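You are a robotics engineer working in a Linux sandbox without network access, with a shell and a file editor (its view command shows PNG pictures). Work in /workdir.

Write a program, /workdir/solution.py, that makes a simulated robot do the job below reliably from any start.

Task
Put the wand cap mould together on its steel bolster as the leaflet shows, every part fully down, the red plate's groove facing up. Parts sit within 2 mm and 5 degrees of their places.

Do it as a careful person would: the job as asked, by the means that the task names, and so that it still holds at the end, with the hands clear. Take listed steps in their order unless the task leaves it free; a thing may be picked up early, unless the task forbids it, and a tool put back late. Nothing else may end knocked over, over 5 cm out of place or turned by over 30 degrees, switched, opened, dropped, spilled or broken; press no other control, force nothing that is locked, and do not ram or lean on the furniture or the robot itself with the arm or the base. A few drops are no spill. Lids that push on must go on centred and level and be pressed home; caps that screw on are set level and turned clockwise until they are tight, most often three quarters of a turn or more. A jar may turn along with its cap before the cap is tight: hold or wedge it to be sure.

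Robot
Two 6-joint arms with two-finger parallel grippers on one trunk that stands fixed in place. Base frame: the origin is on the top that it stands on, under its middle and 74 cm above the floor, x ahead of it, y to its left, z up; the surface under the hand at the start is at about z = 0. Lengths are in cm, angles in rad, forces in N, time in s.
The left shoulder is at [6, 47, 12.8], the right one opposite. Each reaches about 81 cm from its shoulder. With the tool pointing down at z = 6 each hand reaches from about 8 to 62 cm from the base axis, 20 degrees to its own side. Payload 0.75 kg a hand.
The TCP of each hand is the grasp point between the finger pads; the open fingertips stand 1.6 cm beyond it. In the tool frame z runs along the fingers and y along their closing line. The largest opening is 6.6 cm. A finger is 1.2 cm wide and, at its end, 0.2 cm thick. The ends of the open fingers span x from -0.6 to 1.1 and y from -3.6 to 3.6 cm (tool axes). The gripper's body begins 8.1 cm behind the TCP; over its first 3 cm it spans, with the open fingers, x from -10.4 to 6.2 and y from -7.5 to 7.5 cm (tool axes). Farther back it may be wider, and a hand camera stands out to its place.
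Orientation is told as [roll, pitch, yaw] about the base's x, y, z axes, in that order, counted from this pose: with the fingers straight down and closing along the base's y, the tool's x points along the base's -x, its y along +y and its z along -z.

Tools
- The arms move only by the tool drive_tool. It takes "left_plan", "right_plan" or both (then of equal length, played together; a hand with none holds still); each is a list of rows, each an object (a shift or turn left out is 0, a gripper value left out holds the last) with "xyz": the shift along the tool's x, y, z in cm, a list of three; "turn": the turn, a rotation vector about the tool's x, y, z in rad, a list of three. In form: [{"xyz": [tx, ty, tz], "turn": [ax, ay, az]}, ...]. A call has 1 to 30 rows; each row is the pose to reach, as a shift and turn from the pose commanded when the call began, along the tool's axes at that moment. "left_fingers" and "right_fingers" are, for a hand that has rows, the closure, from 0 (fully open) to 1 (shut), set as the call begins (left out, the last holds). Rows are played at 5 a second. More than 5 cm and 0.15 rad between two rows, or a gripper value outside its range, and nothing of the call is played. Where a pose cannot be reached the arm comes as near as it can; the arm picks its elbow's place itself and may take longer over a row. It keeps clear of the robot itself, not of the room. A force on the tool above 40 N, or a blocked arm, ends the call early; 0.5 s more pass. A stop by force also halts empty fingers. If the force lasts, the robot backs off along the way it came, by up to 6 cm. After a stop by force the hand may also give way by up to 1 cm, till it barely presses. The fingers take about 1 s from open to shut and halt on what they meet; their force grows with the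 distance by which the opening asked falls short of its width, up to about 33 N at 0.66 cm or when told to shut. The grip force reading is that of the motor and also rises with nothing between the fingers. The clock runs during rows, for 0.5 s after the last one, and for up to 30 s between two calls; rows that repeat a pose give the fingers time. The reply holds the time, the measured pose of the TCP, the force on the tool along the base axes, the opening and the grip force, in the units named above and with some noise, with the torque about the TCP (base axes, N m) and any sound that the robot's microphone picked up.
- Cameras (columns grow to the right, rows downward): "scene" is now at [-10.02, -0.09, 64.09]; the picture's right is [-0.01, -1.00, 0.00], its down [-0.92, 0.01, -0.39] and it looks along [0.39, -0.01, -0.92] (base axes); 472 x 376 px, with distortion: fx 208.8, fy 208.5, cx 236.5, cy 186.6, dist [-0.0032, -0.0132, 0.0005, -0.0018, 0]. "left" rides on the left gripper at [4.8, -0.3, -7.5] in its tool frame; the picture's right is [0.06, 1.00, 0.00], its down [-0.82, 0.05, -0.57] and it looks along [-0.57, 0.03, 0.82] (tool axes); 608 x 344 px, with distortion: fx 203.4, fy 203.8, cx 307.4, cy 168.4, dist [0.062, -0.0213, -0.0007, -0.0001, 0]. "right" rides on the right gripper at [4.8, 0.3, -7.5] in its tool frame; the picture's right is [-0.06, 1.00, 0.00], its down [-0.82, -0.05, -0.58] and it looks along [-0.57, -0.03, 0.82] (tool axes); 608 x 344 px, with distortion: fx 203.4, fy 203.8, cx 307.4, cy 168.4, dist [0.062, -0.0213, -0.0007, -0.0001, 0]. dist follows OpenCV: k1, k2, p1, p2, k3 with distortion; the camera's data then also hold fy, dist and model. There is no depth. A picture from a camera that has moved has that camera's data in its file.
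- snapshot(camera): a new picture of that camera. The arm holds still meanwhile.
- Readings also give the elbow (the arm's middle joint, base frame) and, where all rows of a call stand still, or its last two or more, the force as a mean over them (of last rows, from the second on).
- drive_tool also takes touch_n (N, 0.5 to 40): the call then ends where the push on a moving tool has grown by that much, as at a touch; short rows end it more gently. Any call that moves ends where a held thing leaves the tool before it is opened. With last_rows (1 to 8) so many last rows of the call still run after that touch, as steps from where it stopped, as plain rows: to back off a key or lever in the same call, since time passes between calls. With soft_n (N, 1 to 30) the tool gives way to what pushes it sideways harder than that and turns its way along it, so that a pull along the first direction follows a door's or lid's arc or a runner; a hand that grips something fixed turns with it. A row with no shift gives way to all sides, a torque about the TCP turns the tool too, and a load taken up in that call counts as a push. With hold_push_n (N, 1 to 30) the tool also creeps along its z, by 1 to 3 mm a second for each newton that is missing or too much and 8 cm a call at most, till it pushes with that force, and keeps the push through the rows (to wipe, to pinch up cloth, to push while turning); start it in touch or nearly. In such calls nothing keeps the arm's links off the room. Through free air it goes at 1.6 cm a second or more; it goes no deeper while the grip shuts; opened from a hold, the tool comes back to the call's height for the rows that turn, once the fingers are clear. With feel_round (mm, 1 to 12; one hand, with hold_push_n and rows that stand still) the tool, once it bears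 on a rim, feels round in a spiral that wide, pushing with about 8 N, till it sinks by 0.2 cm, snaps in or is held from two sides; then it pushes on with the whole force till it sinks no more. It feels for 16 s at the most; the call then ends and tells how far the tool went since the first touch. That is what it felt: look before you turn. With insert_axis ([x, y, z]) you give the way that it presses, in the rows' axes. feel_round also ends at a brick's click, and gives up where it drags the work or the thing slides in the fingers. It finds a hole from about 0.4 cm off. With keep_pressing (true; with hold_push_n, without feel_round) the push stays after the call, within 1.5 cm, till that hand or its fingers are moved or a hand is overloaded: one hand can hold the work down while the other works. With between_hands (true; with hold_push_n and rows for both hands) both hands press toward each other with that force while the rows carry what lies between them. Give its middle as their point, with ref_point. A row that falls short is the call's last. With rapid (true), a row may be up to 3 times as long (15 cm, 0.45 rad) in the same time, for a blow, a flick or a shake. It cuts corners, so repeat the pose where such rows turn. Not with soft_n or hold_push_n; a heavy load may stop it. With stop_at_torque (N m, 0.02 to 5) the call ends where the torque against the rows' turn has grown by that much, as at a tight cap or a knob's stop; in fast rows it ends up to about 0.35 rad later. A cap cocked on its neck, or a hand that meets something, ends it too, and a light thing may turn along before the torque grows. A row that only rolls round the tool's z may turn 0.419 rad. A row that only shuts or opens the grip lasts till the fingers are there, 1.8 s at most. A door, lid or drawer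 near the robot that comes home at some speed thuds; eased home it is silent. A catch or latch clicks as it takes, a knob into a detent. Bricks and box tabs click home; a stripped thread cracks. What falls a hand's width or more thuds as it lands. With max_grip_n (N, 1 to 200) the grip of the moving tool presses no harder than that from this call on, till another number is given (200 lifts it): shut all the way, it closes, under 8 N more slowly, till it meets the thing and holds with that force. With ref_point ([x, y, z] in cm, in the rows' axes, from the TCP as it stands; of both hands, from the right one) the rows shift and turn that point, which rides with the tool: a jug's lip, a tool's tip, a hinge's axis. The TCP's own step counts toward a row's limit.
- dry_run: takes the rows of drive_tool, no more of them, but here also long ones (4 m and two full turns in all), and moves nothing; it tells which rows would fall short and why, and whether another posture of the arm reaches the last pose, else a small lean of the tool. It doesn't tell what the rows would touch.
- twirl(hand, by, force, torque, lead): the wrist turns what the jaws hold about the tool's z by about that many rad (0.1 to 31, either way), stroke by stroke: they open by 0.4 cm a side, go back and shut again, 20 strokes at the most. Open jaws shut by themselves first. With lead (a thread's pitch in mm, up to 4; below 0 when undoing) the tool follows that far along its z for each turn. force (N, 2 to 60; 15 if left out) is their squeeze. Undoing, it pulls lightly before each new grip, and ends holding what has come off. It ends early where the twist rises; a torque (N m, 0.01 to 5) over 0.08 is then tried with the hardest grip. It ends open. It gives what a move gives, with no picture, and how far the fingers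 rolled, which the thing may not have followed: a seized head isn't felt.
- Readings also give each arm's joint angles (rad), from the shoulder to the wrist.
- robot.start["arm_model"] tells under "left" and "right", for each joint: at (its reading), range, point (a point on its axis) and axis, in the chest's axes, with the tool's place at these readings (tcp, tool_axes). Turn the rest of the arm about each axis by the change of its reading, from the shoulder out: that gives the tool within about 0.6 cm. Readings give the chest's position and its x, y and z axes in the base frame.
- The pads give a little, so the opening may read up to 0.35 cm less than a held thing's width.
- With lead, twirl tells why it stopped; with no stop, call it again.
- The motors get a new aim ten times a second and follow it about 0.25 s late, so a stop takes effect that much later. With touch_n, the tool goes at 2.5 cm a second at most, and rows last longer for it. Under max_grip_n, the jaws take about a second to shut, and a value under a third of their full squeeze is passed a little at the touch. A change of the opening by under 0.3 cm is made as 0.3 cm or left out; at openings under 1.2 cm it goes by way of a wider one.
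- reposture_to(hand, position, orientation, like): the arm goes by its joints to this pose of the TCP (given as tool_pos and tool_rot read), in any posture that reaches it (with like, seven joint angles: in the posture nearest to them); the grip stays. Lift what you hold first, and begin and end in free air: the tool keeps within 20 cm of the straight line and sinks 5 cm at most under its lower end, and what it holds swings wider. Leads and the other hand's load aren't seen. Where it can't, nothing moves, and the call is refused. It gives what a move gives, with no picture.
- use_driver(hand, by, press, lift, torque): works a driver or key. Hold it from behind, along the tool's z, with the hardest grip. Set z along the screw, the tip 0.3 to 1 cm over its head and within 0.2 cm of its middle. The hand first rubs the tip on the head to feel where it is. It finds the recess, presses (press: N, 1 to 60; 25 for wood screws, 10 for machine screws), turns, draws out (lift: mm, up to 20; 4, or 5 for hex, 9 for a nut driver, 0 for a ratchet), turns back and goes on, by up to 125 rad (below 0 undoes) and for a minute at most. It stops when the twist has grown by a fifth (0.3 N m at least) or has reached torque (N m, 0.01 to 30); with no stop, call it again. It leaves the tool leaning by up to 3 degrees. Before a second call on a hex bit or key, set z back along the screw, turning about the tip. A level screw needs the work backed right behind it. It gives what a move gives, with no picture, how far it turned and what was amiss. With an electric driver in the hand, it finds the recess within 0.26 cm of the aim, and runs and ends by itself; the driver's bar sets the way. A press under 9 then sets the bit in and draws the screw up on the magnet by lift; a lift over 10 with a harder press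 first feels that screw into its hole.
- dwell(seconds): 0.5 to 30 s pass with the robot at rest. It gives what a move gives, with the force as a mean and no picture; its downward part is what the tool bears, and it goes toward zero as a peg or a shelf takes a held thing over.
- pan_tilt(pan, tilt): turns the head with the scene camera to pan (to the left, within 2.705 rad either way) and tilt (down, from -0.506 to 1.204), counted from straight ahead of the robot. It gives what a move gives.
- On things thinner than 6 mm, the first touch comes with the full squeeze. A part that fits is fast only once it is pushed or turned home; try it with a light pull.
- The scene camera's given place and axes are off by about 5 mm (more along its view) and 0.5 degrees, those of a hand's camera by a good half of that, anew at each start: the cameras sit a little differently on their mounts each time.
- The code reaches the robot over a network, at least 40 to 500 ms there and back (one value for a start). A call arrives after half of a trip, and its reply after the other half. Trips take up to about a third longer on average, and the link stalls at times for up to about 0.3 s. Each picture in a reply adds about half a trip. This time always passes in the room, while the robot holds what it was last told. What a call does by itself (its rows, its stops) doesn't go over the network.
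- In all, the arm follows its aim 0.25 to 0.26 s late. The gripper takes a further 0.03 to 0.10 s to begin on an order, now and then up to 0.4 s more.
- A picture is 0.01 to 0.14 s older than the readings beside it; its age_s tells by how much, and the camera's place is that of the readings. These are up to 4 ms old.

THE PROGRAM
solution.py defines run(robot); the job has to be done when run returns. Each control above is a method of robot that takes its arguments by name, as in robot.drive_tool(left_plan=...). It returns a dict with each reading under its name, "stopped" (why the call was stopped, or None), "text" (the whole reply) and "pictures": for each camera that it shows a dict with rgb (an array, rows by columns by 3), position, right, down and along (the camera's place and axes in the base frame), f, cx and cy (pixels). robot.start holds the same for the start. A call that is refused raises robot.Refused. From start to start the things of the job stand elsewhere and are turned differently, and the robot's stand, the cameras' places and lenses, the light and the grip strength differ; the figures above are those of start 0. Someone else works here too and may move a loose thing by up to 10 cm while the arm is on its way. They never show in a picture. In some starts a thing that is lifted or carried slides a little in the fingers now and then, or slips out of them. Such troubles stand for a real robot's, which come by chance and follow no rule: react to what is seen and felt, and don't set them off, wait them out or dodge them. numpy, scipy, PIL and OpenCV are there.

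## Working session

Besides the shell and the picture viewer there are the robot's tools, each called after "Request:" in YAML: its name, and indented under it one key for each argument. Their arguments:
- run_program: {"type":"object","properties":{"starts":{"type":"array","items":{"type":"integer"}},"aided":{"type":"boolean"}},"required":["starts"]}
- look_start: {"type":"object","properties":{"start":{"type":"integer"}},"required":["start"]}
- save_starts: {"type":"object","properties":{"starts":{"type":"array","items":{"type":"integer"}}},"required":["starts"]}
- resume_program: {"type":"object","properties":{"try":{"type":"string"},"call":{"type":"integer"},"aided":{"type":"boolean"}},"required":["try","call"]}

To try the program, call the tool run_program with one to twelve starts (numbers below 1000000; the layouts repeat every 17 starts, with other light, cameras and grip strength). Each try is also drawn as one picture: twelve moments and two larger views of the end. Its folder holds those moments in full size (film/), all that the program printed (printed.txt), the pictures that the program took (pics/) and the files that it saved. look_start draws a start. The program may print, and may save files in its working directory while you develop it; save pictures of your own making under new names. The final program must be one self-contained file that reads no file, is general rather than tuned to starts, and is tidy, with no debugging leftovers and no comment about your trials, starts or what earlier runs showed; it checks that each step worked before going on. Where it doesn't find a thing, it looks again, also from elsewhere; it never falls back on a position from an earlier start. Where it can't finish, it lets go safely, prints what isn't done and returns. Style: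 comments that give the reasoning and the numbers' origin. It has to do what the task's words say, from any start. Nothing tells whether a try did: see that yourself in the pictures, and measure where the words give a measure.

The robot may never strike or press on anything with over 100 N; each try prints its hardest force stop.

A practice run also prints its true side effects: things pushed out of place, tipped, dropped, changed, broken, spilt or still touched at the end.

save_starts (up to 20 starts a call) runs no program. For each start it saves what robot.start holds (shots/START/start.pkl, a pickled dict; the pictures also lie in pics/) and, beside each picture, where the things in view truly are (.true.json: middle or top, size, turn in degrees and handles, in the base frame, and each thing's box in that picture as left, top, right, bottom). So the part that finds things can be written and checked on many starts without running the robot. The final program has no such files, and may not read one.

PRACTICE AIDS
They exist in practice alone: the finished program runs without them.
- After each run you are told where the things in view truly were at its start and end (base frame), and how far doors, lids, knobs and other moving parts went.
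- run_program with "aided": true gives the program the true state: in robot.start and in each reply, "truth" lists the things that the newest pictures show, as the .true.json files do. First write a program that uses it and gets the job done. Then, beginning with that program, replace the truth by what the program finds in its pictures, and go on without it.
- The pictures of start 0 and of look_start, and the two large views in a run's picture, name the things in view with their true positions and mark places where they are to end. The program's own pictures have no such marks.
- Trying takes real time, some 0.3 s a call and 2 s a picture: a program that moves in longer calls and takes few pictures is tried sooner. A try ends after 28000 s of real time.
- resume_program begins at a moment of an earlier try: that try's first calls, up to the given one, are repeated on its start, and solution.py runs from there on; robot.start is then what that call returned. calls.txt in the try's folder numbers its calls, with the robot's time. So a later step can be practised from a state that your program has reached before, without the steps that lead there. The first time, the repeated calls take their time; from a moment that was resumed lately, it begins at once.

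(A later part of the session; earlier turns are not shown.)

```bash
cd /workdir && cat src/p7_job.py
```

```text
# ----------------------------------------------------------------------------------------------
# The job
# ----------------------------------------------------------------------------------------------

TRIES = 10          # for each step of the leaflet
PUSHES = 6          # for centring the top parts
CENTRED = 0.11      # the task's 0.2, less twice the error of measuring it


class Seat:
    """Where a part belongs on the bolster, and the heights of the rims that it must pass."""

    def __init__(self, shape, x, z, gates):
        self.shape, self.place = shape, shift(x, 0, z)
        self.thing = None                       # the part, once it is home
        self.gates = [gate - z for gate in gates]
        self.rise = self.gates[0] + 1.8         # the part takes its last look from this far above
        self.wide = shape.width > 4             # the plates and the ring

    def is_down(self, sits):
        """A picture tells the height to about 3 mm.  A part that is caught rests on a rim 1.2 cm
        or more above its seat, or is cocked, which lifts its middle by 0.6 cm or more."""
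        return length(sits[:2, 3]) < 0.35 and -0.8 < sits[2, 3] < 0.45

    def is_home(self, sits):
        """A cocked plate leans by 4 degrees or more, the ring by 16."""
        return self.is_down(sits) and tilt_of(sits) < (10 if self.shape.round else 2.5) * DEG

    def is_entered(self, sits):
        """Whether it has passed the last rim, so that a push takes it home."""
        return self.shape is BUSH or sits[2, 3] < self.gates[-1] - 0.6 and length(sits[:2, 3]) < 0.35 and tilt_of(sits) < 10 * DEG


def leaflet():
    """The steps in the leaflet's order.  The bolster's holes go down to 0.8, so the pillars
    end at 7.8 and the pins at 5.3; the plates' tops follow from their thicknesses."""
    return ([Seat(PILLAR, x, 0.8, [2.4]) for x in POSTS] + [Seat(PIN, x, 0.8, [2.4]) for x in CORES]
            + [Seat(GOLD, 0, 2.4, [7.8, 5.3]), Seat(SILVER, 0, 3.4, [7.8, 5.3])]
            + [Seat(BUSH, x, 3.4, [7.8, 5.6]) for x in POSTS]
            + [Seat(RED, 0, 5.6, [7.8]), Seat(BLUE, 0, 6.6, [7.8]), Seat(SPRUE, 0, 6.7, [8.0]), Seat(RING, 0, 8.0, [9.5])])


def shows_groove(view, pose):
    """Whether the red plate's top has the runner: a line along its middle, which is a tenth or
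    more darker than the faces beside it."""
    def brightness(y):
        points = moved(pose, line((-3.5, y, RED.height), (3.5, y, RED.height))[:, :3])
        return view.sample(view.log, view.pixels(points)[None])[0, :, 0]

    return min(np.median(brightness(y) - (brightness(y - 0.5) + brightness(y + 0.5)) / 2) for y in np.arange(-0.3, 0.31, 0.05)) < -0.04


class Job(Finder):
    def __init__(self, robot):
        super().__init__(robot)
        self.seats = leaflet()
        self.astray = math.inf      # how far the top parts were last measured to be off the middle

    def place_of(self, seat):
        return self.bolster.pose @ seat.place

    def filled(self):
        return [seat for seat in self.seats if seat.thing]

    def loose(self, shape):
        placed = [seat.thing for seat in self.seats]
        return [thing for thing in self.things if thing.shape is shape and thing not in placed]

    # Watching the mould

    def landmarks(self, view, carried):
        """The parts of the mould by which to find it in this view, and what may hide them.  The
        plates hide most of the bolster, so the topmost one is fitted with it.  The top plate has
        2 mm of play, and the last parts sit on it: for them it counts alone."""
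        seats = [seat for seat in self.filled() if not seat.shape.round][-1:]
        seats = [seat for seat in seats if len(view.edges(seat.shape, seat.thing.pose, self.bodies(seat.thing) + carried)) > 25]
        placed = [(seat.shape, seat.place) for seat in seats]
        if not seats or seats[0].shape is not BLUE:
            placed.append((BOLSTER, np.eye(4)))
        return Stack(placed), self.bodies(self.bolster, *(seat.thing for seat in seats)) + carried

    def see_mould(self, view, carried=()):
        """The mould's pose as this very picture has it, whatever error the calibration has left;
        None if it is plainly not there."""
        (stack, others), expected = self.landmarks(view, list(carried)), self.bolster.pose
        found = fit([view], stack, expected, spread([0.15, 0.15, 0.15, 0.005, 0.005, 0.006]), others)
        # It may have been nudged, or moved; only a clearly better match of many edges is believed.
        for play, reach, angles in (0.5, 12, [0]), (2, 45, range(-12, 13, 3)):
            if found.support < 0.65 and found.count > 80:
                wide = search(view, stack, expected, spread([play, play, 0.1, 0.005, 0.005, 0.05 * play]), others,
                              reach, [turn('z', angle * DEG) for angle in angles])
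                found = wide if wide.support > max(0.7, found.support + 0.2) and wide.count > 80 else found
        miss = step_of(inverse(expected) @ found.pose)
        note('fit', 'mould', 'bolster', found.pose, found.support, miss, found.count)
        if found.support < 0.55:
            return None if found.support < 0.4 and found.count > 80 else expected
        if found.count > 80 and (length(miss[:2]) > 0.5 or abs(miss[5]) > 1.5 * DEG):
            self.move_mould(found.pose)
        return found.pose

    def move_mould(self, pose):
        self.bolster.pose = lying_at(*pose[:2, 3], 0, yaw_of(pose))
        self.calibration.forget(self.bolster)
        for seat in self.filled():
            self.calibration.forget(seat.thing)
            seat.thing.pose = self.place_of(seat)

    def find_mould(self):
        """Looks for the mould with the scene camera, by its topmost slab."""
        shape, place = ([(BOLSTER, np.eye(4))] + [(seat.shape, seat.place) for seat in self.filled() if not seat.shape.round])[-1]
        mould, known = [self.bolster] + [seat.thing for seat in self.filled()], self.things
        self.park()
        self.things = [thing for thing in known if thing not in mould]
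        self.scan_table([shape], [place[2, 3]])
        found, self.things, self.bolster.sure = [thing.pose for thing in self.things if thing not in known], known, True
        # That camera is good to 2 cm.  The mould looks the same when turned by half a turn.
        if found and length((found[0] - self.bolster.pose)[:2, 3]) > 2:
            self.move_mould(max((found[0], found[0] @ turn('z', math.pi)), key=lambda T: T[:3, 0] @ self.bolster.pose[:3, 0]))

    def see_seat(self, views, seat, thing):
        """How the part sits at its seat, as its pose there; None if it is not to be seen."""
        shape, goal = seat.shape, self.place_of(seat)
        # The plate in which a bush lies flush must not be taken to hide it.
        others = [(solid, shift(z=-0.2) @ pose) for solid, pose in self.bodies(thing)]
        likenesses = [view.likeness(shape.tone) for view in views]

        def colour(pose):
            face = moved(pose, shape.face)
            seen = np.concatenate([view.sample(likeness, view.pixels(face)[None])[0, view.visible(face, others)]
                                   for view, likeness in zip(views, likenesses)])
            return seen.mean() if len(seen) else 0.0

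        if shape is BUSH:       # sunk in, it has no edges of its own: what counts is how high its brass reaches
            heights = np.arange(0, seat.gates[-1] + 0.4, 0.3)
            colours = np.array([colour(goal @ shift(z=z)) for z in heights])
            note('fit', 'seat', shape.name, goal, colours.max(), np.zeros(6), colours)
            return shift(z=heights[colours > 0.7 * colours.max()].max()) if colours.max() > 0.1 else None
        # One picture cannot tell a shift from a rise, so it is only asked about the seat's own axis.
        play, lean, reaches = (0.1, 0.05, (4, 3, 2, 1.5)) if len(views) == 1 else (0.5, 0.3, (8, 5, 3, 2, 1.5))
        leans = [np.eye(4)] + [turn(axis, angle * DEG) for axis in ('xy' if shape is RING else 'y' * (not shape.round))
                               for angle in ((-16, 16) if shape.round else (-4, 4))]
        stiffness = spread([play, play, 2, lean if shape.round else 0.01, lean, 0.2 * play])      # a plate cocks lengthways
        fits = [fit(views, shape, goal, stiffness, others, reaches, goal @ shift(z=z) @ start)
                for z in np.arange(0, seat.gates[0] + 0.7, 0.4) for start in leans]
        found = max(fits, key=lambda f: f.support * min(1, f.count / 30))
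        note('fit', 'seat', shape.name, found.pose, found.support, step_of(inverse(goal) @ found.pose), colour(found.pose))
        return inverse(goal) @ found.pose if found.support > 0.55 and found.count > 20 and colour(found.pose) > 0.03 else None

    def look_round(self, seat, ends_first=False):
        """Yields views of the seat from up to three sides, each put right by the mould that it shows."""
        arm, top, seen = max(self.arms, key=self.in_the_way), moved(self.place_of(seat), (0, 0, seat.shape.height)), False
        across = self.bolster.pose[:2, 1] * -np.sign(self.bolster.pose[0, 1])
        along = across[::-1] * (arm.mirror, -arm.mirror)
        around = np.vstack([moved(self.bolster.pose, BOLSTER.outer)] + [top] * 12)
        for bearing in (along, -along, across) if ends_first else (across, -across, along):
            self.travel(arm, self.vantage(arm, top, 19 if seat.wide else 14, 33 * DEG, bearing, around))
            view = arm.look()
            mould = self.see_mould(view)
            if mould is not None:
                view.shift_by(self.bolster.pose @ inverse(mould))
                seen = True
                yield view
        if not seen:
            self.bolster.sure = False
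            raise Trouble('the mould is not where it was')

    def inspect(self, seat, thing):
        """How the part sits at its seat, or None.  It takes more views while it does not seem home."""
        views = []
        for view in self.look_round(seat):
            views.append(view)
            sits = self.see_seat(views, seat, thing)
            if sits is not None and seat.is_home(sits) and len(views) > seat.wide:
                break
        return sits

    def check(self, seat):
        """Sees whether a part that was last known to be at the seat is home, and presses it down if
        need be.  Else the part is noted as it stands, or as missing."""
        near = [thing for thing in self.loose(seat.shape) if length((thing.pose - self.place_of(seat))[:2, 3]) < 3]
        if not near and seat.shape in self.missing() and self.last_seen is not None:
            if length((self.last_seen - self.place_of(seat)[:3, 3])[:2]) < 3:       # it may have fallen in
                near, self.last_seen = [Thing(seat.shape, self.place_of(seat))], None
                self.things += near
        if not near:
            return
        thing = near[0]
        for spare in (2, 1, 0):
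            sits = self.inspect(seat, thing)
            if sits is None:
                return self.lose(thing)
            if seat.is_home(sits) or seat.is_down(sits) and not spare:
                seat.thing, thing.pose = thing, self.place_of(seat)
                return
            thing.pose = self.place_of(seat) @ sits
            if not spare or not seat.is_entered(sits):
                return
            self.press(max(self.arms, key=self.in_the_way), seat, thing)

    def offsets(self, views, seats):
        """How far these seated parts lie off their places, along the base's x and y, to about 0.4 mm.
        The errors of the cameras are solved for along with them, by the bolster."""
        parts = [(seat.thing, seat.place) for seat in seats] + [(self.bolster, np.eye(4))]
        play, errors = np.array([0.3, 0.3, 0.03]), [0.2] * 3 + [0.005] * 3
        H = np.diag(np.concatenate([errors] * len(views) + [play] * len(seats) + [0.001 * play]) ** -2)
        g, first = np.zeros(len(H)), 6 * len(views)
        for (k, view), (n, (part, place)) in itertools.product(enumerate(views), enumerate(parts)):
            found = fit([view], Stack([(part.shape, place)]), self.bolster.pose, spread(errors), self.bodies(part))
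            J = np.eye(6, len(H), 6 * k)
            J[[0, 1, 5], first + 3 * n + np.arange(3)] = 1
            H += J.T @ found.information @ J
            g += J.T @ (found.information + spread(errors)) @ step_of(inverse(self.bolster.pose) @ found.pose)
        return np.linalg.solve(H, g)[first:-3].reshape(-1, 3)[:, :2] @ self.bolster.pose[:2, :2].T

    # Picking up

    def pick(self, thing, goal, rise):
        """Lifts the thing in a grip by which it can be put at the goal, and returns the arm that holds it."""
        shape = thing.shape
        for _ in range(4):
            plan = self.transfer(thing, goal, rise)
            if plan is None:
                raise Trouble(f'no grip takes the {shape.name} where it has to go')
            (arm, hold), planned = plan, thing.pose
            note('plan', shape.name, arm.side, planned, hold)
            self.travel(arm, shift(z=HOVER) @ planned @ hold)
            view = self.relocate(arm, thing)
            # A round part's turn about its own axis means nothing.
            change = step_of(inverse(planned) @ thing.pose)
            if length(change * (1, 1, 1, 8, 8, 8 * (not shape.round))) < 0.7:
                break
        if shape is RED and not shows_groove(view, thing.pose):
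            raise Trouble('the red plate shows no groove on top')
        arm.set_fingers(opening_for(shape))
        self.reach_down(arm, thing.pose @ hold)
        before = thing.pose
        self.relocate(arm, thing)
        if tilt_of(inverse(before) @ thing.pose) > 20 * DEG:
            raise Trouble(f'the {shape.name} does not lie as it seemed to')
        if length((thing.pose - before)[:2, 3]) > 0.15:
            arm.move(shift(z=0.8) @ arm.tool(), 0.4)
            self.reach_down(arm, thing.pose @ hold)
        arm.set_fingers(0)
        note('shut', shape.name, arm.opening)
        if abs(arm.opening + 0.1 - shape.width) > 0.3:
            arm.set_fingers(opening_for(shape))
            self.lose(thing)
            raise Trouble(f'the fingers did not close on the {shape.name}')
        arm.take(thing)
        arm.load = shape.mass
        arm.move(shift(z=3.5) @ arm.tool(), 0.5, free=False)
        if not arm.holds():
            raise Trouble(f'the {shape.name} has slipped out of the fingers')
        if clearance(moved(arm.tool() @ arm.grip, shape.skin), self.bodies()) < 0.3:        # it is still on a pillar
            self.lift_clear(arm, arm.tool())
        return arm

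    def reach_down(self, arm, tool):
        """Brings the open hand down to its grip, in ever shorter steps that keep it in line."""
        if arm.tool()[2, 3] - tool[2, 3] > 2.8:
            arm.move(shift(z=2.2) @ tool)
        for _ in range(10):
            miss = (arm.tool() - tool)[:3, 3]
            if miss[2] < 0.1 and length(miss[:2]) < 0.08:
< truncated lines 267-286 >
...      if height < end or behind > max(0.2, (8 + 10 * arm.load) / firmness):
                break
            gap = min([height - gate for gate in gates if height > gate - 0.4], default=height - end + 0.5)
            step = np.clip(0.5 * (gap - 0.2), least_step, 0.9)
            if 0.05 < gap < 0.55 and astray > 0.08 and waits < 4:
                step, waits = 0.04, waits + 1
            free = height - step > max(gates) - 0.1 and stalls < 2
            if not free:
                bias = np.clip(bias - 0.4 * miss[:2], -0.25, 0.25)
            wanted = height - step if free or wanted is None else min(height, wanted) - step
            arm.step_down(shift(*bias, wanted) @ goal @ inverse(grip), free)
        return height

    def let_go(self, arm, pose):
        """Opens the fingers and lifts them off the thing, which is then taken to be at pose."""
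        thing, tool = arm.held, arm.tool()
        arm.held, arm.grip, arm.load, thing.pose = None, None, 0.0, pose
        arm.follow([arm.q + (0, 0.001, 0, 0, 0, 0)], free=False)        # takes the push off
        arm.set_fingers(min(OPEN, thing.shape.width + 0.9))
        self.lift_clear(arm, tool)

    def lift_clear(self, arm, tool):
        """Lifts the hand straight up from the given pose, with what it holds, above all that stands
        near it.  Only there does an empty hand open wide."""
        low = moved(tool, PINCH) if arm.held is None else (tool @ arm.grip)[:3, 3]
        bodies = [moved(pose, solid.corners) for solid, pose in self.bodies()]
        top = max([P[:, 2].max() for P in bodies if length(P.mean(0)[:2] - low[:2]) < 8], default=0)
        if low[2] < top + 2.5:
            arm.move(shift(z=max(3.0, top + 2.5 - low[2])) @ tool, 0.6, free=arm.held is None)
        if arm.held is None and arm.opening < OPEN - 0.1:
            arm.set_fingers(OPEN)

    def lookout(self, arm, hover):
        """A tool pose beside the hover over a seat.  From there the camera sees a held plate beside
        the mould, and a small part against the bare mat, where no hole can be taken for it."""
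        options, bodies = [], self.bodies() + self.screens + ROBOT
        for along, across in itertools.product((0, -5, 5), (-10.5, -8, 8, 10.5)):
            tool = shift(*self.bolster.pose[:3, :3] @ (along, across, 0.7)) @ hover
            q = arm.angles_for(tool)
            if leeway(q) > 0.02 and clearance(self.hand_points(arm, q, arm.opening, arm.grip, arm.held.shape), bodies) > 1.5:
                view, carried = arm.preview(q), arm.carried(q)
                stack, others = self.landmarks(view, carried)
                clutter = view.silhouette(bodies)[view.silhouette(carried)].mean()
                shown = min(150, len(view.edges(stack, self.bolster.pose, others)))
                way = math.hypot(along, across) + 0.3 * length((tool - arm.tool())[:2, 3])
                options.append((0.04 * way + (4 * clutter - shown / 400 if arm.held.shape.round else clutter - shown / 50), tool))
        return min(options, key=lambda option: option[0])[1] if options else hover

    def aim_at(self, arm, view):
        """The mould's pose in a picture that is taken past the held part."""
        mould = self.see_mould(view, arm.carried())
        if mould is None:
            self.bolster.sure = False
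            raise Trouble('the mould is not where it was')
        return mould

    def insert(self, arm, seat):
        """Brings the held part over its seat and lowers it in.  After two misses it tries beside."""
        shape, thing, gates, up = seat.shape, arm.held, seat.gates, shift(z=seat.rise)
        for offset in [(0, 0), (0, 0), (0.13, 0), (-0.13, 0), (0, 0.13), (0, -0.13)]:
            put = self.puts(arm, thing, arm.grip, self.place_of(seat), seat.rise, 0.0)
            if put is None:
                break
            place = inverse(self.bolster.pose) @ put[1]
            self.travel(arm, self.lookout(arm, up @ put[1] @ inverse(arm.grip)))
            view = arm.look()
            arm.grip = self.see_grip(arm, view)
            mould = self.aim_at(arm, view)
            self.travel(arm, up @ mould @ place @ inverse(arm.grip))
            if shape.round:         # unlike a plate, it leaves the mould in sight from here
                mould = self.aim_at(arm, arm.look())
            goal = shift(*offset) @ mould @ place
            tips = moved(goal @ inverse(arm.grip), FINGER_TIP[:2])[:, 2].min()
            end = max(0.1, goal[2, 3] + shape.sunk + 0.3 - tips)
            height = self.lower(arm, arm.grip, goal, gates, end)
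            # The hand also gets down if a caught part swings away in the fingers.
            sits = inverse(goal) @ arm.tool() @ self.see_grip(arm, arm.look())
            note('lowered', shape.name, height, end, gates, sits)
            if height < max(gates[-1] - 0.9, end + 0.3) and tilt_of(sits) < (7 if seat.wide else 15) * DEG:
                self.let_go(arm, self.place_of(seat))
                if shape is BUSH:       # it is too light to settle by itself between pillar and plate
                    self.press(arm, seat, thing)
                return
            arm.move(up @ goal @ inverse(arm.grip), 0.5, free=False)
        self.set_aside(arm)
        raise Trouble(f'the {shape.name} did not go in, and was put down to be gripped anew')

    def press(self, arm, seat, thing):
        """Presses the part home with the fingertips: astride the pillar on a bush, astride the
        middle on the ring or on a plate's higher end, and shut on the top of the others."""
        shape, options = seat.shape, []
        opening = 1.4 if shape is BUSH else 3.4 * seat.wide
        x = 0 if shape.round else 5.3 * np.sign((inverse(self.place_of(seat)) @ thing.pose)[2, 0] + 1e-6)
        goal, proud = self.place_of(seat) @ shift(x, 0, shape.height), moved(thing.pose, (x, 0, shape.height))[2]
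        for around, lean in itertools.product(range(0, 360, 15 if shape.round else 180), (-4, -14, 8, -25, 20)):
            tips = moved(tool_at(0, 0, 0, 0, lean * DEG), FINGER_TIP[:2])
            corner = np.average(FINGER_TIP[:2], axis=0, weights=np.exp(-tips[:, 2] / 0.1)) * (1, 0, 1)
            hold = tool_at(0, 0, 0, around * DEG, lean * DEG) @ shift(*-corner)
            cost = self.reach_cost(arm, thing, shift(z=0.4) @ goal @ hold, opening + 0.6, 4.0)
            if cost is not None:
                options.append((cost + abs(lean) / 30 + 0.3 * np.abs(arm.angles_for(goal @ hold) - arm.q).max(), hold))
        if not options:
            raise Trouble(f'the hand cannot get at the {shape.name} to press it')
        hold = min(options, key=lambda option: option[0])[1]
        gate = max(proud, 7.8 * (shape is BUSH)) - goal[2, 3]
        self.travel(arm, shift(z=gate + 2) @ goal @ hold)
        mould = self.see_mould(arm.look())
        goal = goal if mould is None else mould @ inverse(self.bolster.pose) @ goal
        arm.set_fingers(opening)
        height = self.lower(arm, inverse(hold), goal, [gate], -0.6)
        note('pressed', shape.name, height, arm.opening)
        thing.pose = self.place_of(seat)
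        self.lift_clear(arm, goal @ hold)

    def centre(self):
        """Pins and pillars keep the lower plates within 0.16 of the middle.  But the plays of the top
        plate, the sprue bush and the ring add up to more than the task allows.  So the plate and the
        ring are measured, and the ring is pushed back: ever farther, while the plate does not follow."""
        top, ring = self.seats[-3], self.seats[-1]
        for pushes in range(PUSHES + 1):
            plate_off, ring_off = self.offsets(list(itertools.islice(self.look_round(ring, True), 2)), [top, ring])
            note('offset', 'ring', np.r_[ring_off, plate_off])
            self.astray = max(length(plate_off), length(ring_off))
            if self.astray < CENTRED + 0.01 * pushes or pushes == PUSHES:
                return
            drag = 0.5 * (1 + pushes) if length(plate_off) > CENTRED else 0.3
            self.push(ring.thing, -ring_off - drag * plate_off)
            ring.thing.pose = self.place_of(ring)

    def push(self, ring, way):
        """Moves the seated ring by that much.  The joints stick and jump by as much, so the hand
        stands still, a little beyond the goal, and one closing finger does the pushing."""
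        distance, heading, options = min(length(way), 0.55), unit(way), []
        for arm, side, lean in itertools.product(self.arms, (-90, 90), (8, -4, 20, -15)):
            hold = hand_hold(RING, math.atan2(way[1], way[0]) + side * DEG, lean * DEG)
            hold = shift(*heading * min(distance + 0.25, 0.6), 0.15) @ hold
            cost = self.reach_cost(arm, ring, shift(*ring.pose[:3, 3]) @ hold, OPEN, HOVER)
            if cost is not None:
                options.append((cost + abs(lean - 8) / 40 - 0.3 * self.in_the_way(arm), arm, hold))
        if not options:
            raise Trouble('the hand cannot get at the ring to centre it')
        arm, hold = min(options, key=lambda option: option[0])[1:]
        self.travel(arm, shift(*ring.pose[:3, 3] + (0, 0, HOVER)) @ hold)
        self.relocate(arm, ring)
        self.reach_down(arm, shift(*ring.pose[:3, 3]) @ hold)
        self.relocate(arm, ring)
        tool = arm.tool()
        beyond = (moved(tool, PINCH) - moved(ring.pose, (0, 0, RING.height)))[:2] @ heading - distance
        arm.set_fingers(RING.width + 2 * max(beyond, 0))
        note('pushed', way, beyond, arm.opening, (arm.tool() - tool)[:3, 3])
        arm.set_fingers(OPEN)
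        self.lift_clear(arm, tool)

    def set_down(self, arm, goal):
        put = self.puts(arm, arm.held, arm.grip, goal, HOVER, 0.0)
        if put is None:
            raise Trouble(f'the {arm.held.shape.name} cannot be set down as it is held')
        self.travel(arm, shift(z=HOVER) @ put[1] @ inverse(arm.grip))
        arm.grip = self.see_grip(arm, arm.look())
        self.lower(arm, arm.grip, put[1], [0.0], -0.4)
        self.let_go(arm, put[1])

    def rests_for(self, thing):
        """Poses in which the thing can be left on the mat: upright first, then lying."""
        shape, spots = thing.shape, self.free_spots(thing)
        yield from (shift(x, y) for x, y in spots)
        if shape.round and shape is not RING:
            for (x, y), (attitude, foot) in itertools.product(spots[:4], shape.rests[1][::len(shape.rests[1]) // 8]):
                yield shift(x, y) @ attitude

    def set_aside(self, arm):
        """Puts the held thing on a free place of the mat."""
        for goal in self.rests_for(arm.held):
            if self.puts(arm, arm.held, arm.grip, goal, HOVER):
                return self.set_down(arm, goal)
        raise Trouble(f'there is no place to put the {arm.held.shape.name} down')

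    def make_handy(self, thing):
        """Moves a part that cannot go straight to its seat: onto its foot if a grip allows that,
        else to a place where it lies so that one does."""
        for goal in self.rests_for(thing):
            if not self.transfer(thing, goal, HOVER):
                continue
            before, thing.pose = thing.pose, goal
            helps = is_level(goal) or self.transfer(thing, shift(*goal[:2, 3]), HOVER)
            thing.pose = before
            if helps:
                return self.set_down(self.pick(thing, goal, HOVER), goal)
        # Something may have been seen wrongly, so all that lies loose round it is looked for anew.
        near = [other for shape in KIT for other in self.loose(shape) if length(other.middle() - thing.middle()) < 10]
        for other in sorted(near, key=lambda other: other is thing):
            self.lose(other)
        raise Trouble(f'the {thing.shape.name} cannot be gripped as it lies')

    # The steps

    def fetch(self, seat):
        """Picks up a part for the seat, and returns the arm that holds it."""
        if self.last_seen is not None or not self.loose(seat.shape):
            self.find_missing()
            self.last_seen = None
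        if not self.loose(seat.shape):
            raise Trouble(f'no {seat.shape.name} is to be found')
        thing = min(self.loose(seat.shape), key=lambda t: length((t.pose - self.place_of(seat))[:2, 3]))
        for _ in range(2):
            if tilt_of(thing.pose) > 50 * DEG or not self.transfer(thing, self.place_of(seat), seat.rise):
                self.make_handy(thing)
        return self.pick(thing, self.place_of(seat), seat.rise)

    def recover(self):
        """Takes the hands out of a trouble, and finds out what they still hold."""
        for arm in filter(self.in_the_way, self.arms):
            thing = arm.held
            if thing:
                arm.set_fingers(0)
            if thing and not arm.holds():
                self.let_go(arm, arm.tool() @ arm.grip)
                self.lose(thing)
            else:
                self.lift_clear(arm, arm.tool())
            arm.anchor()
        if not self.bolster.sure:
            self.find_mould()

    def mount(self, seat):
        """Does one step of the leaflet, and says whether it is done."""
        troubled, self.overview, self.finds = False, None, []
        for spare in range(TRIES, -1, -1):
            try:
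                if troubled:
                    self.recover()
                seat.thing, troubled, self.overview = None, False, self.overview or self.glance()
                arm = next((arm for arm in self.arms if arm.held), None)
                if arm is None:
                    self.check(seat)
                if seat.thing and seat.shape is RING:
                    self.centre()
                if seat.thing or not spare:
                    break
                self.insert(arm or self.fetch(seat), seat)
            except (Trouble, self.robot.Refused) as trouble:
                troubled = True
                note('trouble', str(trouble))
                print(f'{seat.shape.name}: {trouble}')
        return seat.thing is not None

    def finish(self):
        """Leaves nothing in the hands, and takes them clear of the table."""
        self.recover()
        for arm in self.arms:
            if arm.held:
                try:
                    self.set_aside(arm)
                except Trouble:
                    self.recover()
            if arm.held:
                pose = arm.tool() @ arm.grip
                self.lower(arm, arm.grip, shift(z=-pose[2, 3]) @ pose, [0.0], -0.4)
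                self.let_go(arm, arm.tool() @ arm.grip)
        self.park()

    def run(self):
        try:
            self.survey()
            all(self.mount(seat) for seat in self.seats)
            self.finish()
        except (Trouble, self.robot.Refused) as trouble:
            print(f'Stopped: {trouble}')
        undone = [seat.shape.name for seat in self.seats if not seat.thing] or ['centring the top parts'] * (self.astray > 0.2)
        print('Not done: ' + ', '.join(undone) if undone else 'The mould is assembled.')


def run(robot):
    Job(robot).run()
```

```bash
cd /workdir && sed -n 255,300p src/p7_job.py; cat dev/ed.py; cat dev/build.py; grep -n "see_grip" -r dev/mock.py src/
```

```text
            raise Trouble(f'the {shape.name} has slipped out of the fingers')
        if clearance(moved(arm.tool() @ arm.grip, shape.skin), self.bodies()) < 0.3:        # it is still on a pillar
            self.lift_clear(arm, arm.tool())
        return arm

    def reach_down(self, arm, tool):
        """Brings the open hand down to its grip, in ever shorter steps that keep it in line."""
        if arm.tool()[2, 3] - tool[2, 3] > 2.8:
            arm.move(shift(z=2.2) @ tool)
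        for _ in range(10):
            miss = (arm.tool() - tool)[:3, 3]
            if miss[2] < 0.1 and length(miss[:2]) < 0.08:
                break
            arm.step_down(shift(z=max(0, miss[2] - np.clip(0.5 * miss[2], 0.25, 0.7))) @ tool)
        note('reached', miss)

    # Putting down

    def lower(self, arm, grip, goal, gates, end):
        """Lowers the frame that sits at grip in the tool toward the goal, till it is at most end
        above it or does not get on.  Before each gate it waits till it is in line.  Returns the
        height that is left."""
        waits, stalls, wanted, before, bias, firmness = 0, 0, None, math.inf, np.zeros(2), arm.firmness()
        least_step = min(0.3, 7 / firmness)
        for _ in range(50):
            miss = (arm.tool() @ grip - goal)[:3, 3]
            height, astray = miss[2], length(miss[:2])
            behind = 0 if wanted is None else height - wanted
            stalls, before = (stalls + 1) * (behind > 0.67 * least_step and height > before - 0.05), height
            note('lower', miss, behind)
            # 8 N beyond the part's weight slide it down a chamfer, but seldom swing it in the fingers.
            if height < end or behind > max(0.2, (8 + 10 * arm.load) / firmness):
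                break
            gap = min([height - gate for gate in gates if height > gate - 0.4], default=height - end + 0.5)
            step = np.clip(0.5 * (gap - 0.2), least_step, 0.9)
            if 0.05 < gap < 0.55 and astray > 0.08 and waits < 4:
                step, waits = 0.04, waits + 1
            free = height - step > max(gates) - 0.1 and stalls < 2
            if not free:
                bias = np.clip(bias - 0.4 * miss[:2], -0.25, 0.25)
            wanted = height - step if free or wanted is None else min(height, wanted) - step
            arm.step_down(shift(*bias, wanted) @ goal @ inverse(grip), free)
        return height

    def let_go(self, arm, pose):
        """Opens the fingers and lifts them off the thing, which is then taken to be at pose."""
def edit(p,*pairs):
    s=open(p).read()
    for a,b in pairs:
        if isinstance(a,tuple):
            i=s.index(a[0]); j=s.index(a[1],i) if a[1] else len(s); s=s[:i]+b+s[j:]
        else:
            assert s.count(a)==1,(p,a,s.count(a)); s=s.replace(a,b)
    open(p,'w').write(s)
import sys,glob,re
mode=sys.argv[1]
parts=[open(f).read() for f in sorted(glob.glob('/workdir/src/p*.py'))]
s=''.join(parts)
if mode=='final':
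    s=re.sub(r'^ *note\(.*\)\n','',s,flags=re.M)
else:
    for f in sys.argv[2:]: s+='\n\n'+open('/workdir/dev/'+f+'.py').read()
    s+=open('/workdir/dev/rec.py').read()
open('/workdir/solution.py','w').write(s.rstrip()+'\n'); compile(s,'solution.py','exec'); print(s.count('\n'),'lines')
dev/mock.py:31:    def see_grip(s,arm,view): return arm.grip
src/p6_find.py:364:    def see_grip(self, arm, view):
src/p7_job.py:352:            arm.grip = self.see_grip(arm, view)
src/p7_job.py:362:            sits = inverse(goal) @ arm.tool() @ self.see_grip(arm, arm.look())
src/p7_job.py:444:        arm.grip = self.see_grip(arm, arm.look())
```

```bash
cd /workdir && cat src/p0_head.py src/p1_shapes.py
```

```text
"""Assembles the wand cap mould on its bolster, in the order of the leaflet.

The arms' own readings are off by up to 1 cm and 6 degrees, while the parts fit within half a
millimetre.  So the program measures with the cameras: it fits the known shapes of the things to
the edges in its pictures, learns each arm's errors from these fits, and before every insertion
finds both the held part and its seat in one picture.  Lengths are in cm, angles in rad.
"""
import itertools
import math
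from functools import cached_property

import cv2
import numpy as np
from scipy.spatial import ConvexHull
from scipy.spatial.transform import Rotation

DEG = math.pi / 180


class Trouble(Exception):
    """A step did not work out; the caller looks again and decides how to go on."""


class NoWay(Trouble):
    """No clear way was found for an arm, which therefore has not moved."""


# ----------------------------------------------------------------------------------------------
# Rigid motions, as 4 x 4 matrices
# ----------------------------------------------------------------------------------------------

def frame(rotation, position=(0, 0, 0)):
    T = np.eye(4)
    T[:3, :3], T[:3, 3] = rotation, position
    return T


def shift(x=0.0, y=0.0, z=0.0):
    return frame(np.eye(3), (x, y, z))


def turn(axis, angle):
    i, j = {'x': (1, 2), 'y': (2, 0), 'z': (0, 1)}[axis]
    T = np.eye(4)
    T[i, i] = T[j, j] = math.cos(angle)
    T[j, i], T[i, j] = math.sin(angle), -math.sin(angle)
    return T


def lying_at(x, y, z, yaw):
    return shift(x, y, z) @ turn('z', yaw)


def inverse(T):
    return frame(T[:3, :3].T, -T[:3, :3].T @ T[:3, 3])


def moved(T, points):
    return np.asarray(points) @ T[:3, :3].T + T[:3, 3]


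def motion(step):
    """The motion of a 6-vector: a shift, then a rotation vector."""
    return frame(cv2.Rodrigues(np.array(step[3:], float))[0], step[:3])


def step_of(T):
    return np.r_[T[:3, 3], Rotation.from_matrix(T[:3, :3]).as_rotvec()]


def yaw_of(T):
    return math.atan2(T[1, 0], T[0, 0])


def tilt_of(T):
    return math.acos(np.clip(T[2, 2], -1, 1))


def length(v):
    return float(np.linalg.norm(v))


def unit(v):
    return v / (np.linalg.norm(v, axis=-1, keepdims=True) + 1e-12)


# ----------------------------------------------------------------------------------------------
# Shapes.  Each has its origin in the middle of its underside and z up, as it sits in the mould.
# The sizes were measured in close-up pictures of the hand cameras.
# ----------------------------------------------------------------------------------------------

class Solid:
    """A convex body, for telling what hides an edge and how near the hand comes to a thing."""

    def __init__(self, corners):
        self.corners = np.array(corners, float)
        self.hull = ConvexHull(self.corners)
        self.planes = np.unique(self.hull.equations.round(5), axis=0)
        self.middle = self.corners.mean(0)
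        self.radius = np.linalg.norm(self.corners - self.middle, axis=1).max()

    def heights(self, points):
        return points @ self.planes[:, :3].T + self.planes[:, 3]

    def distance(self, points):
        return self.heights(points).max(-1)

    def hides(self, eye, points, margin):
        """Which of the rays from the eye to the points pass through the body, grown by margin."""
        a, b = self.heights(eye) - margin, self.heights(points) - margin
        t = a / (a - b + 1e-12)
        enter = np.where(a > 0, np.where(b > 0, 2, t), 0).max(1)
        leave = np.where((a <= 0) & (b > 0), t, 1).min(1)
        return enter < leave

    def skin(self, pitch):
        """Points on the surface, about pitch apart."""
        points = [self.corners]
        for a, b, c in self.corners[self.hull.simplices]:
            n = int(max(length(a - b), length(b - c), length(c - a)) / pitch * 1.5) + 1
            points.append([(a * i + b * j + c * (n - i - j)) / n
                           for i in range(n + 1) for j in range(n + 1 - i)])
        points = np.vstack(points)
        cells = np.unique(np.round(points / pitch), axis=0, return_index=True)[1]
        return np.vstack([self.corners, points[cells]])


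def block(xs, ys, zs):
    return Solid(list(itertools.product(xs, ys, zs)))


def drum(profile):
    angles = np.arange(16) * math.pi / 8
    return Solid([(r * math.cos(a), r * math.sin(a), z) for r, z in profile for a in angles])


def line(a, b, pitch=0.3):
    """Edge points as rows of position and direction."""
    a, b = np.array(a, float), np.array(b, float)
    n = max(2, round(length(b - a) / pitch))
    return np.c_[a + np.outer((np.arange(n) + 0.5) / n, b - a), np.tile(unit(b - a), (n, 1))]


def circle(x, y, z, r, n=24):
    c, s = np.cos(np.arange(n) * 2 * math.pi / n), np.sin(np.arange(n) * 2 * math.pi / n)
    return np.c_[x + r * c, y + r * s, np.full(n, z), -s, c, np.zeros(n)]


class Slab:
    """A plate or block with holes (x, y, radius of the visible rim, its depth under the top)."""
    round, sunk = False, 0.0

    def __init__(self, name, tone, size, holes=(), mass=0.0, hold=0.0, rails=()):
        self.name, self.tone, self.mass, self.hold = name, tone, mass, hold
        x, y, self.height = size[0] / 2, size[1] / 2, size[2]
        self.width = size[1]
        self.solids = [block((-x, x), (-y, y), (0, self.height))] + [block((-x, x), ys, (0, RAIL_TOP)) for ys in rails]
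        self.skin = self.solids[0].skin(0.9)
        self.parts = [(self, np.eye(4), [])]        # all edges lie in the top, so it hides none of them
        corners = [(-x, -y, self.height), (x, -y, self.height), (x, y, self.height), (-x, y, self.height)]
        self.outline = np.vstack([line(corners[i - 1], corners[i]) for i in range(4)]
                                 + [circle(u, v, self.height - d, r, 16) for u, v, r, d in holes])
        round_about = np.array([(u, v) for u in (-1, -0.6, -0.2, 0.2, 0.6, 1) for v in (-1, -0.5, 0, 0.5, 1)
                                if max(abs(u), abs(v)) == 1])
        self.face, self.outer = (np.c_[round_about * (x + d, y + d), np.full(len(round_about), self.height)] for d in (-0.8, 0.9))

    def edges(self, eye):
        return self.outline


class Turned:
    """A turned part: its outer profile as convex pieces of (radius, height), and its sharp rims.
    A rounded shoulder shows only where it forms the outline.  face is a radius at which its top
    shows its tone; tilts are the ways in which it can rest, in degrees; plain is how well the
    edges of a picture usually agree with its own."""
    round = True

    def __init__(self, name, tone, pieces, rims, face, tilts, plain, mass, hold, shoulder=None, sunk=0.0):
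        self.name, self.tone, self.plain, self.mass, self.hold, self.sunk = name, tone, plain, mass, hold, sunk
        self.width = 2 * max(r for r, z in pieces[-1])
        self.height = pieces[-1][-1][1]
        self.radius = max(r for piece in pieces for r, z in piece)
        self.solids = [drum(piece) for piece in pieces]
        self.skin = np.vstack([solid.skin(0.6) for solid in self.solids])
        self.parts = [(self, np.eye(4), [(solid, np.eye(4)) for solid in self.solids])]
        self.rims = np.vstack([circle(0, 0, z, r, 20 + 4 * round(3 * r)) for r, z in rims])
        self.shoulder = circle(0, 0, shoulder[1], shoulder[0], 32) if shoulder else np.zeros((0, 6))
        self.walls = [(r0, z0, z1) for piece in pieces for (r0, z0), (r1, z1) in zip(piece, piece[1:]) if r0 == r1]
        self.face = circle(0, 0, self.height, face, 12)[:, :3]
        self.rests = [list(self.attitudes(tilt * DEG)) for tilt in tilts]

    def attitudes(self, tilt):
        """Poses at this tilt, in all directions, with the middle over the origin and the lowest
        point at z = 0; each with that lowest point."""
        pose = turn('y', tilt) @ shift(z=-self.height / 2)
        corners = moved(pose, np.vstack([solid.corners for solid in self.solids]))
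        foot = corners[corners[:, 2] < corners[:, 2].min() + 0.1].mean(0)
        count = 1 + int(math.sin(tilt) * max(16, 4.5 * self.height))
        for yaw in np.arange(count) * 2 * math.pi / count:
            lift = lying_at(0, 0, -corners[:, 2].min(), yaw)
            yield lift @ pose, moved(lift, foot)

    def edges(self, eye):
        """The rims, and the lines along which the walls turn away from the eye."""
        rim = self.shoulder[:, :2]
        found, away = [self.rims, self.shoulder[((eye[:2] - rim) * rim).sum(1) < 0]], math.hypot(eye[0], eye[1])
        for r, z0, z1 in self.walls:
            if away > 1.3 * r:
                pitch = 0.15 * length(eye) / away       # foreshortened walls get fewer points
                for side in (-1, 1):
                    a = math.atan2(eye[1], eye[0]) + side * math.acos(r / away)
                    x, y = r * math.cos(a), r * math.sin(a)
                    found.append(line((x, y, z0), (x, y, z1), pitch))
        return np.vstack(found)


class Stack:
    """Shapes that are fitted as one: parts lists each with its place and with what may hide it."""

    def __init__(self, placed):
        self.parts = [(shape, place, [(solid, where) for other, where in placed for solid in other.solids
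                                      if where is not place or shape.round]) for shape, place in placed]


POSTS, CORES = (-6.8, 6.8), (-3.9, -1.3, 1.3, 3.9)      # the holes along the mould's middle line
POCKETS = [(x, y) for y in (3.0, -3.6) for x in (-10.8, -5.6, -0.4, 4.8)]
POCKET_FLOOR, RAIL_TOP = 0.6, 1.6                       # in the rack, and on the plates' board


def row(xs, radius, depth=0.1):
    return [(x, 0, radius, depth) for x in xs]


# A tone is a surface's brightness, red against green and blue against green, as logarithms and
# less those of the mat; so taken, they hardly change with the light or the camera.
STEEL, BRASS, BLACK = (0.35, 0.42, 0.14), (-0.1, 0.6, -0.5), (-0.55, 0.36, 0.2)
BOLSTER = Slab('bolster', (0.1, 0.43, 0.18), (19, 8.4, 2.4), row(POSTS, 0.85) + row(CORES, 1.05))
GOLD = Slab('gold plate', (-0.1, 0.68, -0.83), (16.6, 5.4, 1.0), row(POSTS, 0.66) + row(CORES, 0.84), 0.2, 0.95)
SILVER = Slab('silver plate', STEEL, (16.6, 5.4, 2.2), row(POSTS, 0.98, 0) + row(CORES, 0.87), 0.4, 1.4)
RED = Slab('red plate', (-0.7, 1.62, 0.03), (16.6, 5.4, 1.0), row(POSTS, 0.66), 0.2, 0.95)
BLUE = Slab('blue plate', (-0.42, -0.26, 0.69), (16.6, 5.4, 1.4), row(POSTS, 0.66) + row([0], 0.57), 0.3, 1.05)
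RACK = Slab('rack', (0.68, 0.48, 0.09), (29, 13, 1.4),
            [(x, y, 1.06 if y < 0 else 0.95, 0) for x, y in POCKETS] + [(10.1, -3.6, 0.62, 0)])
BOARD = Slab('board', (0.0, 0.8, -0.25), (33, 18, 0.8), rails=[(-5.9, -4.9), (4.9, 5.9)])
LEAFLET = Slab('leaflet', (0.6, 0.47, 0.12), (42, 29.7, 0.3))
PIN = Turned('core pin', STEEL, [[(1, 0), (1, 1.55)], [(0.8, 1.55), (0.8, 4.3), (0.62, 4.5)]],
             [(1, 0.05), (1, 1.55), (0.8, 1.56), (0.8, 4.3), (0.62, 4.5)], 0.35, (0, 94.5), 0.6, 0.08, 3.3)
PILLAR = Turned('guide pillar', STEEL, [[(0.8, 0), (0.8, 1.45)], [(0.6, 1.45), (0.6, 6.5), (0.39, 7)]],
                [(0.8, 0.05), (0.8, 1.45), (0.6, 1.46), (0.39, 7)], 0.2, (0, 92.3), 0.56, 0.07, 5.3, shoulder=(0.6, 6.5))
BUSH = Turned('guide bush', BRASS, [[(0.85, 0), (0.85, 2.14)]],
              [(0.63, 0.01), (0.85, 0.05), (0.85, 2.13), (0.63, 2.13)], 0.74, (0, 90), 0.76, 0.02, 1.8, sunk=2.2)
SPRUE = Turned('sprue bush', BLACK, [[(0.5, 0), (0.5, 1.3)], [(1.18, 1.3), (1.18, 2.75)]],
               [(0.5, 0.01), (1.18, 1.3), (1.18, 2.73)], 0.85, (0, 90, 180), 0.8, 0.06, 2.25, sunk=1.3)
RING = Turned('locating ring', STEEL, [[(2.36, 0), (2.36, 1.17)]],
              [(2.36, 0.05), (2.35, 1.15), (1.24, 1.15)], 1.8, (0, 16, 32), 0.76, 0.1, 1.0)
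KIT = {PILLAR: 2, PIN: 4, GOLD: 1, SILVER: 1, BUSH: 2, RED: 1, BLUE: 1, SPRUE: 1, RING: 1}


class Thing:
    """One thing in the room, with its pose in the base frame; sure once a hand camera has seen it."""

    def __init__(self, shape, pose, sure=True):
        self.shape, self.pose, self.sure = shape, pose, sure

    def middle(self):
        return moved(self.pose, (0, 0, self.shape.height / 2))

    def bodies(self):
        return [(solid, self.pose) for solid in self.shape.solids]


# The gripper in the tool frame, from the robot's description and from pictures of the fingers.
# A finger's y counts outward from its pad.
OPEN = 6.6
TIP = 1.6
PINCH = np.array([0.42, 0, 0.9])        # the middle of the pads' last 1.5 cm, where things are held
FINGER_TIP = [(0.98, 0.02, 1.6), (-0.11, 0.02, 1.68), (0.96, 0.23, 1.44), (-0.11, 0.23, 1.68),
              (1.95, 0.55, -3.6), (1.95, 2.39, -3.53), (-1.84, 0.5, -3.17), (-1.84, 2.39, -3.2)]
FINGER_ROOT = [(x, y, z) for y in (0.65, 2.8) for x, z in
               ((1.95, -3.6), (2.6, -4.3), (2.9, -5.2), (2.2, -8.1), (-2.7, -8.1), (-2.6, -5.33), (-1.84, -3.2))]
FINGERS = {side: [Solid(np.array(piece) * (1, side, 1)) for piece in (FINGER_TIP, FINGER_ROOT)] for side in (-1, 1)}
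PALM = [block((-2.9, 2.4), (-7.5, 7.5), (-11, -8.1)),           # the fingers' rail
        block((2.4, 6.3), (-2.3, 2.3), (-11, -7.2)),            # the hand camera
        block((-10.4, -2.9), (-2.4, 2.4), (-14, -8.3)),         # the housing opposite to it
        block((-3.5, 3.5), (-3.5, 3.5), (-24, -11))]            # the hand, up to the wrist
FINGER_SKIN = np.vstack([FINGERS[1][0].skin(0.35), FINGERS[1][1].skin(0.8)])
PALM_SKIN = np.vstack([solid.skin(1.1) for solid in PALM])


class FingerEdges:
    """The edges of the open fingers that stand out against the table in the hand's own camera."""
    LINES = [((0.99, 0.29, 1.29), (1.75, 1.96, -2.54)), ((0.43, 0.02, 1.68), (-0.01, 0.02, 1.68)),
             ((-0.2, 0.04, 1.44), (-1.84, 0.5, -3.17)), ((-1.84, 0.5, -3.17), (-2.51, 0.68, -5.11))]

    def __init__(self):
        self.parts = [(self, np.eye(4), [])]

    def edges(self, eye):
        ends = np.array(self.LINES) + (0, OPEN / 2, 0)
        return np.vstack([line(*(pair * (1, side, 1)), 0.15) for pair in ends for side in (-1, 1)])


def finger_bodies(tool, opening):
    return [(solid, tool @ shift(y=side * opening / 2)) for side in FINGERS for solid in FINGERS[side]]


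def finger_skin(opening):
    one = FINGER_SKIN + (0, opening / 2, 0)
    return np.vstack([one, one * (1, -1, 1)])


def clearance(points, bodies):
    """The least distance from the points to the bodies, counted up to 5 cm."""
    least = 5.0
    low, high = points.min(0), points.max(0)
    for solid, pose in bodies:
        middle = moved(pose, solid.middle)
        if length(middle - np.clip(middle, low, high)) - solid.radius < least:
            near = points[((points - middle) ** 2).sum(1) < (solid.radius + max(least, 0)) ** 2]
            if len(near):
                least = min(least, solid.distance(moved(inverse(pose), near)).min())
    return least
```

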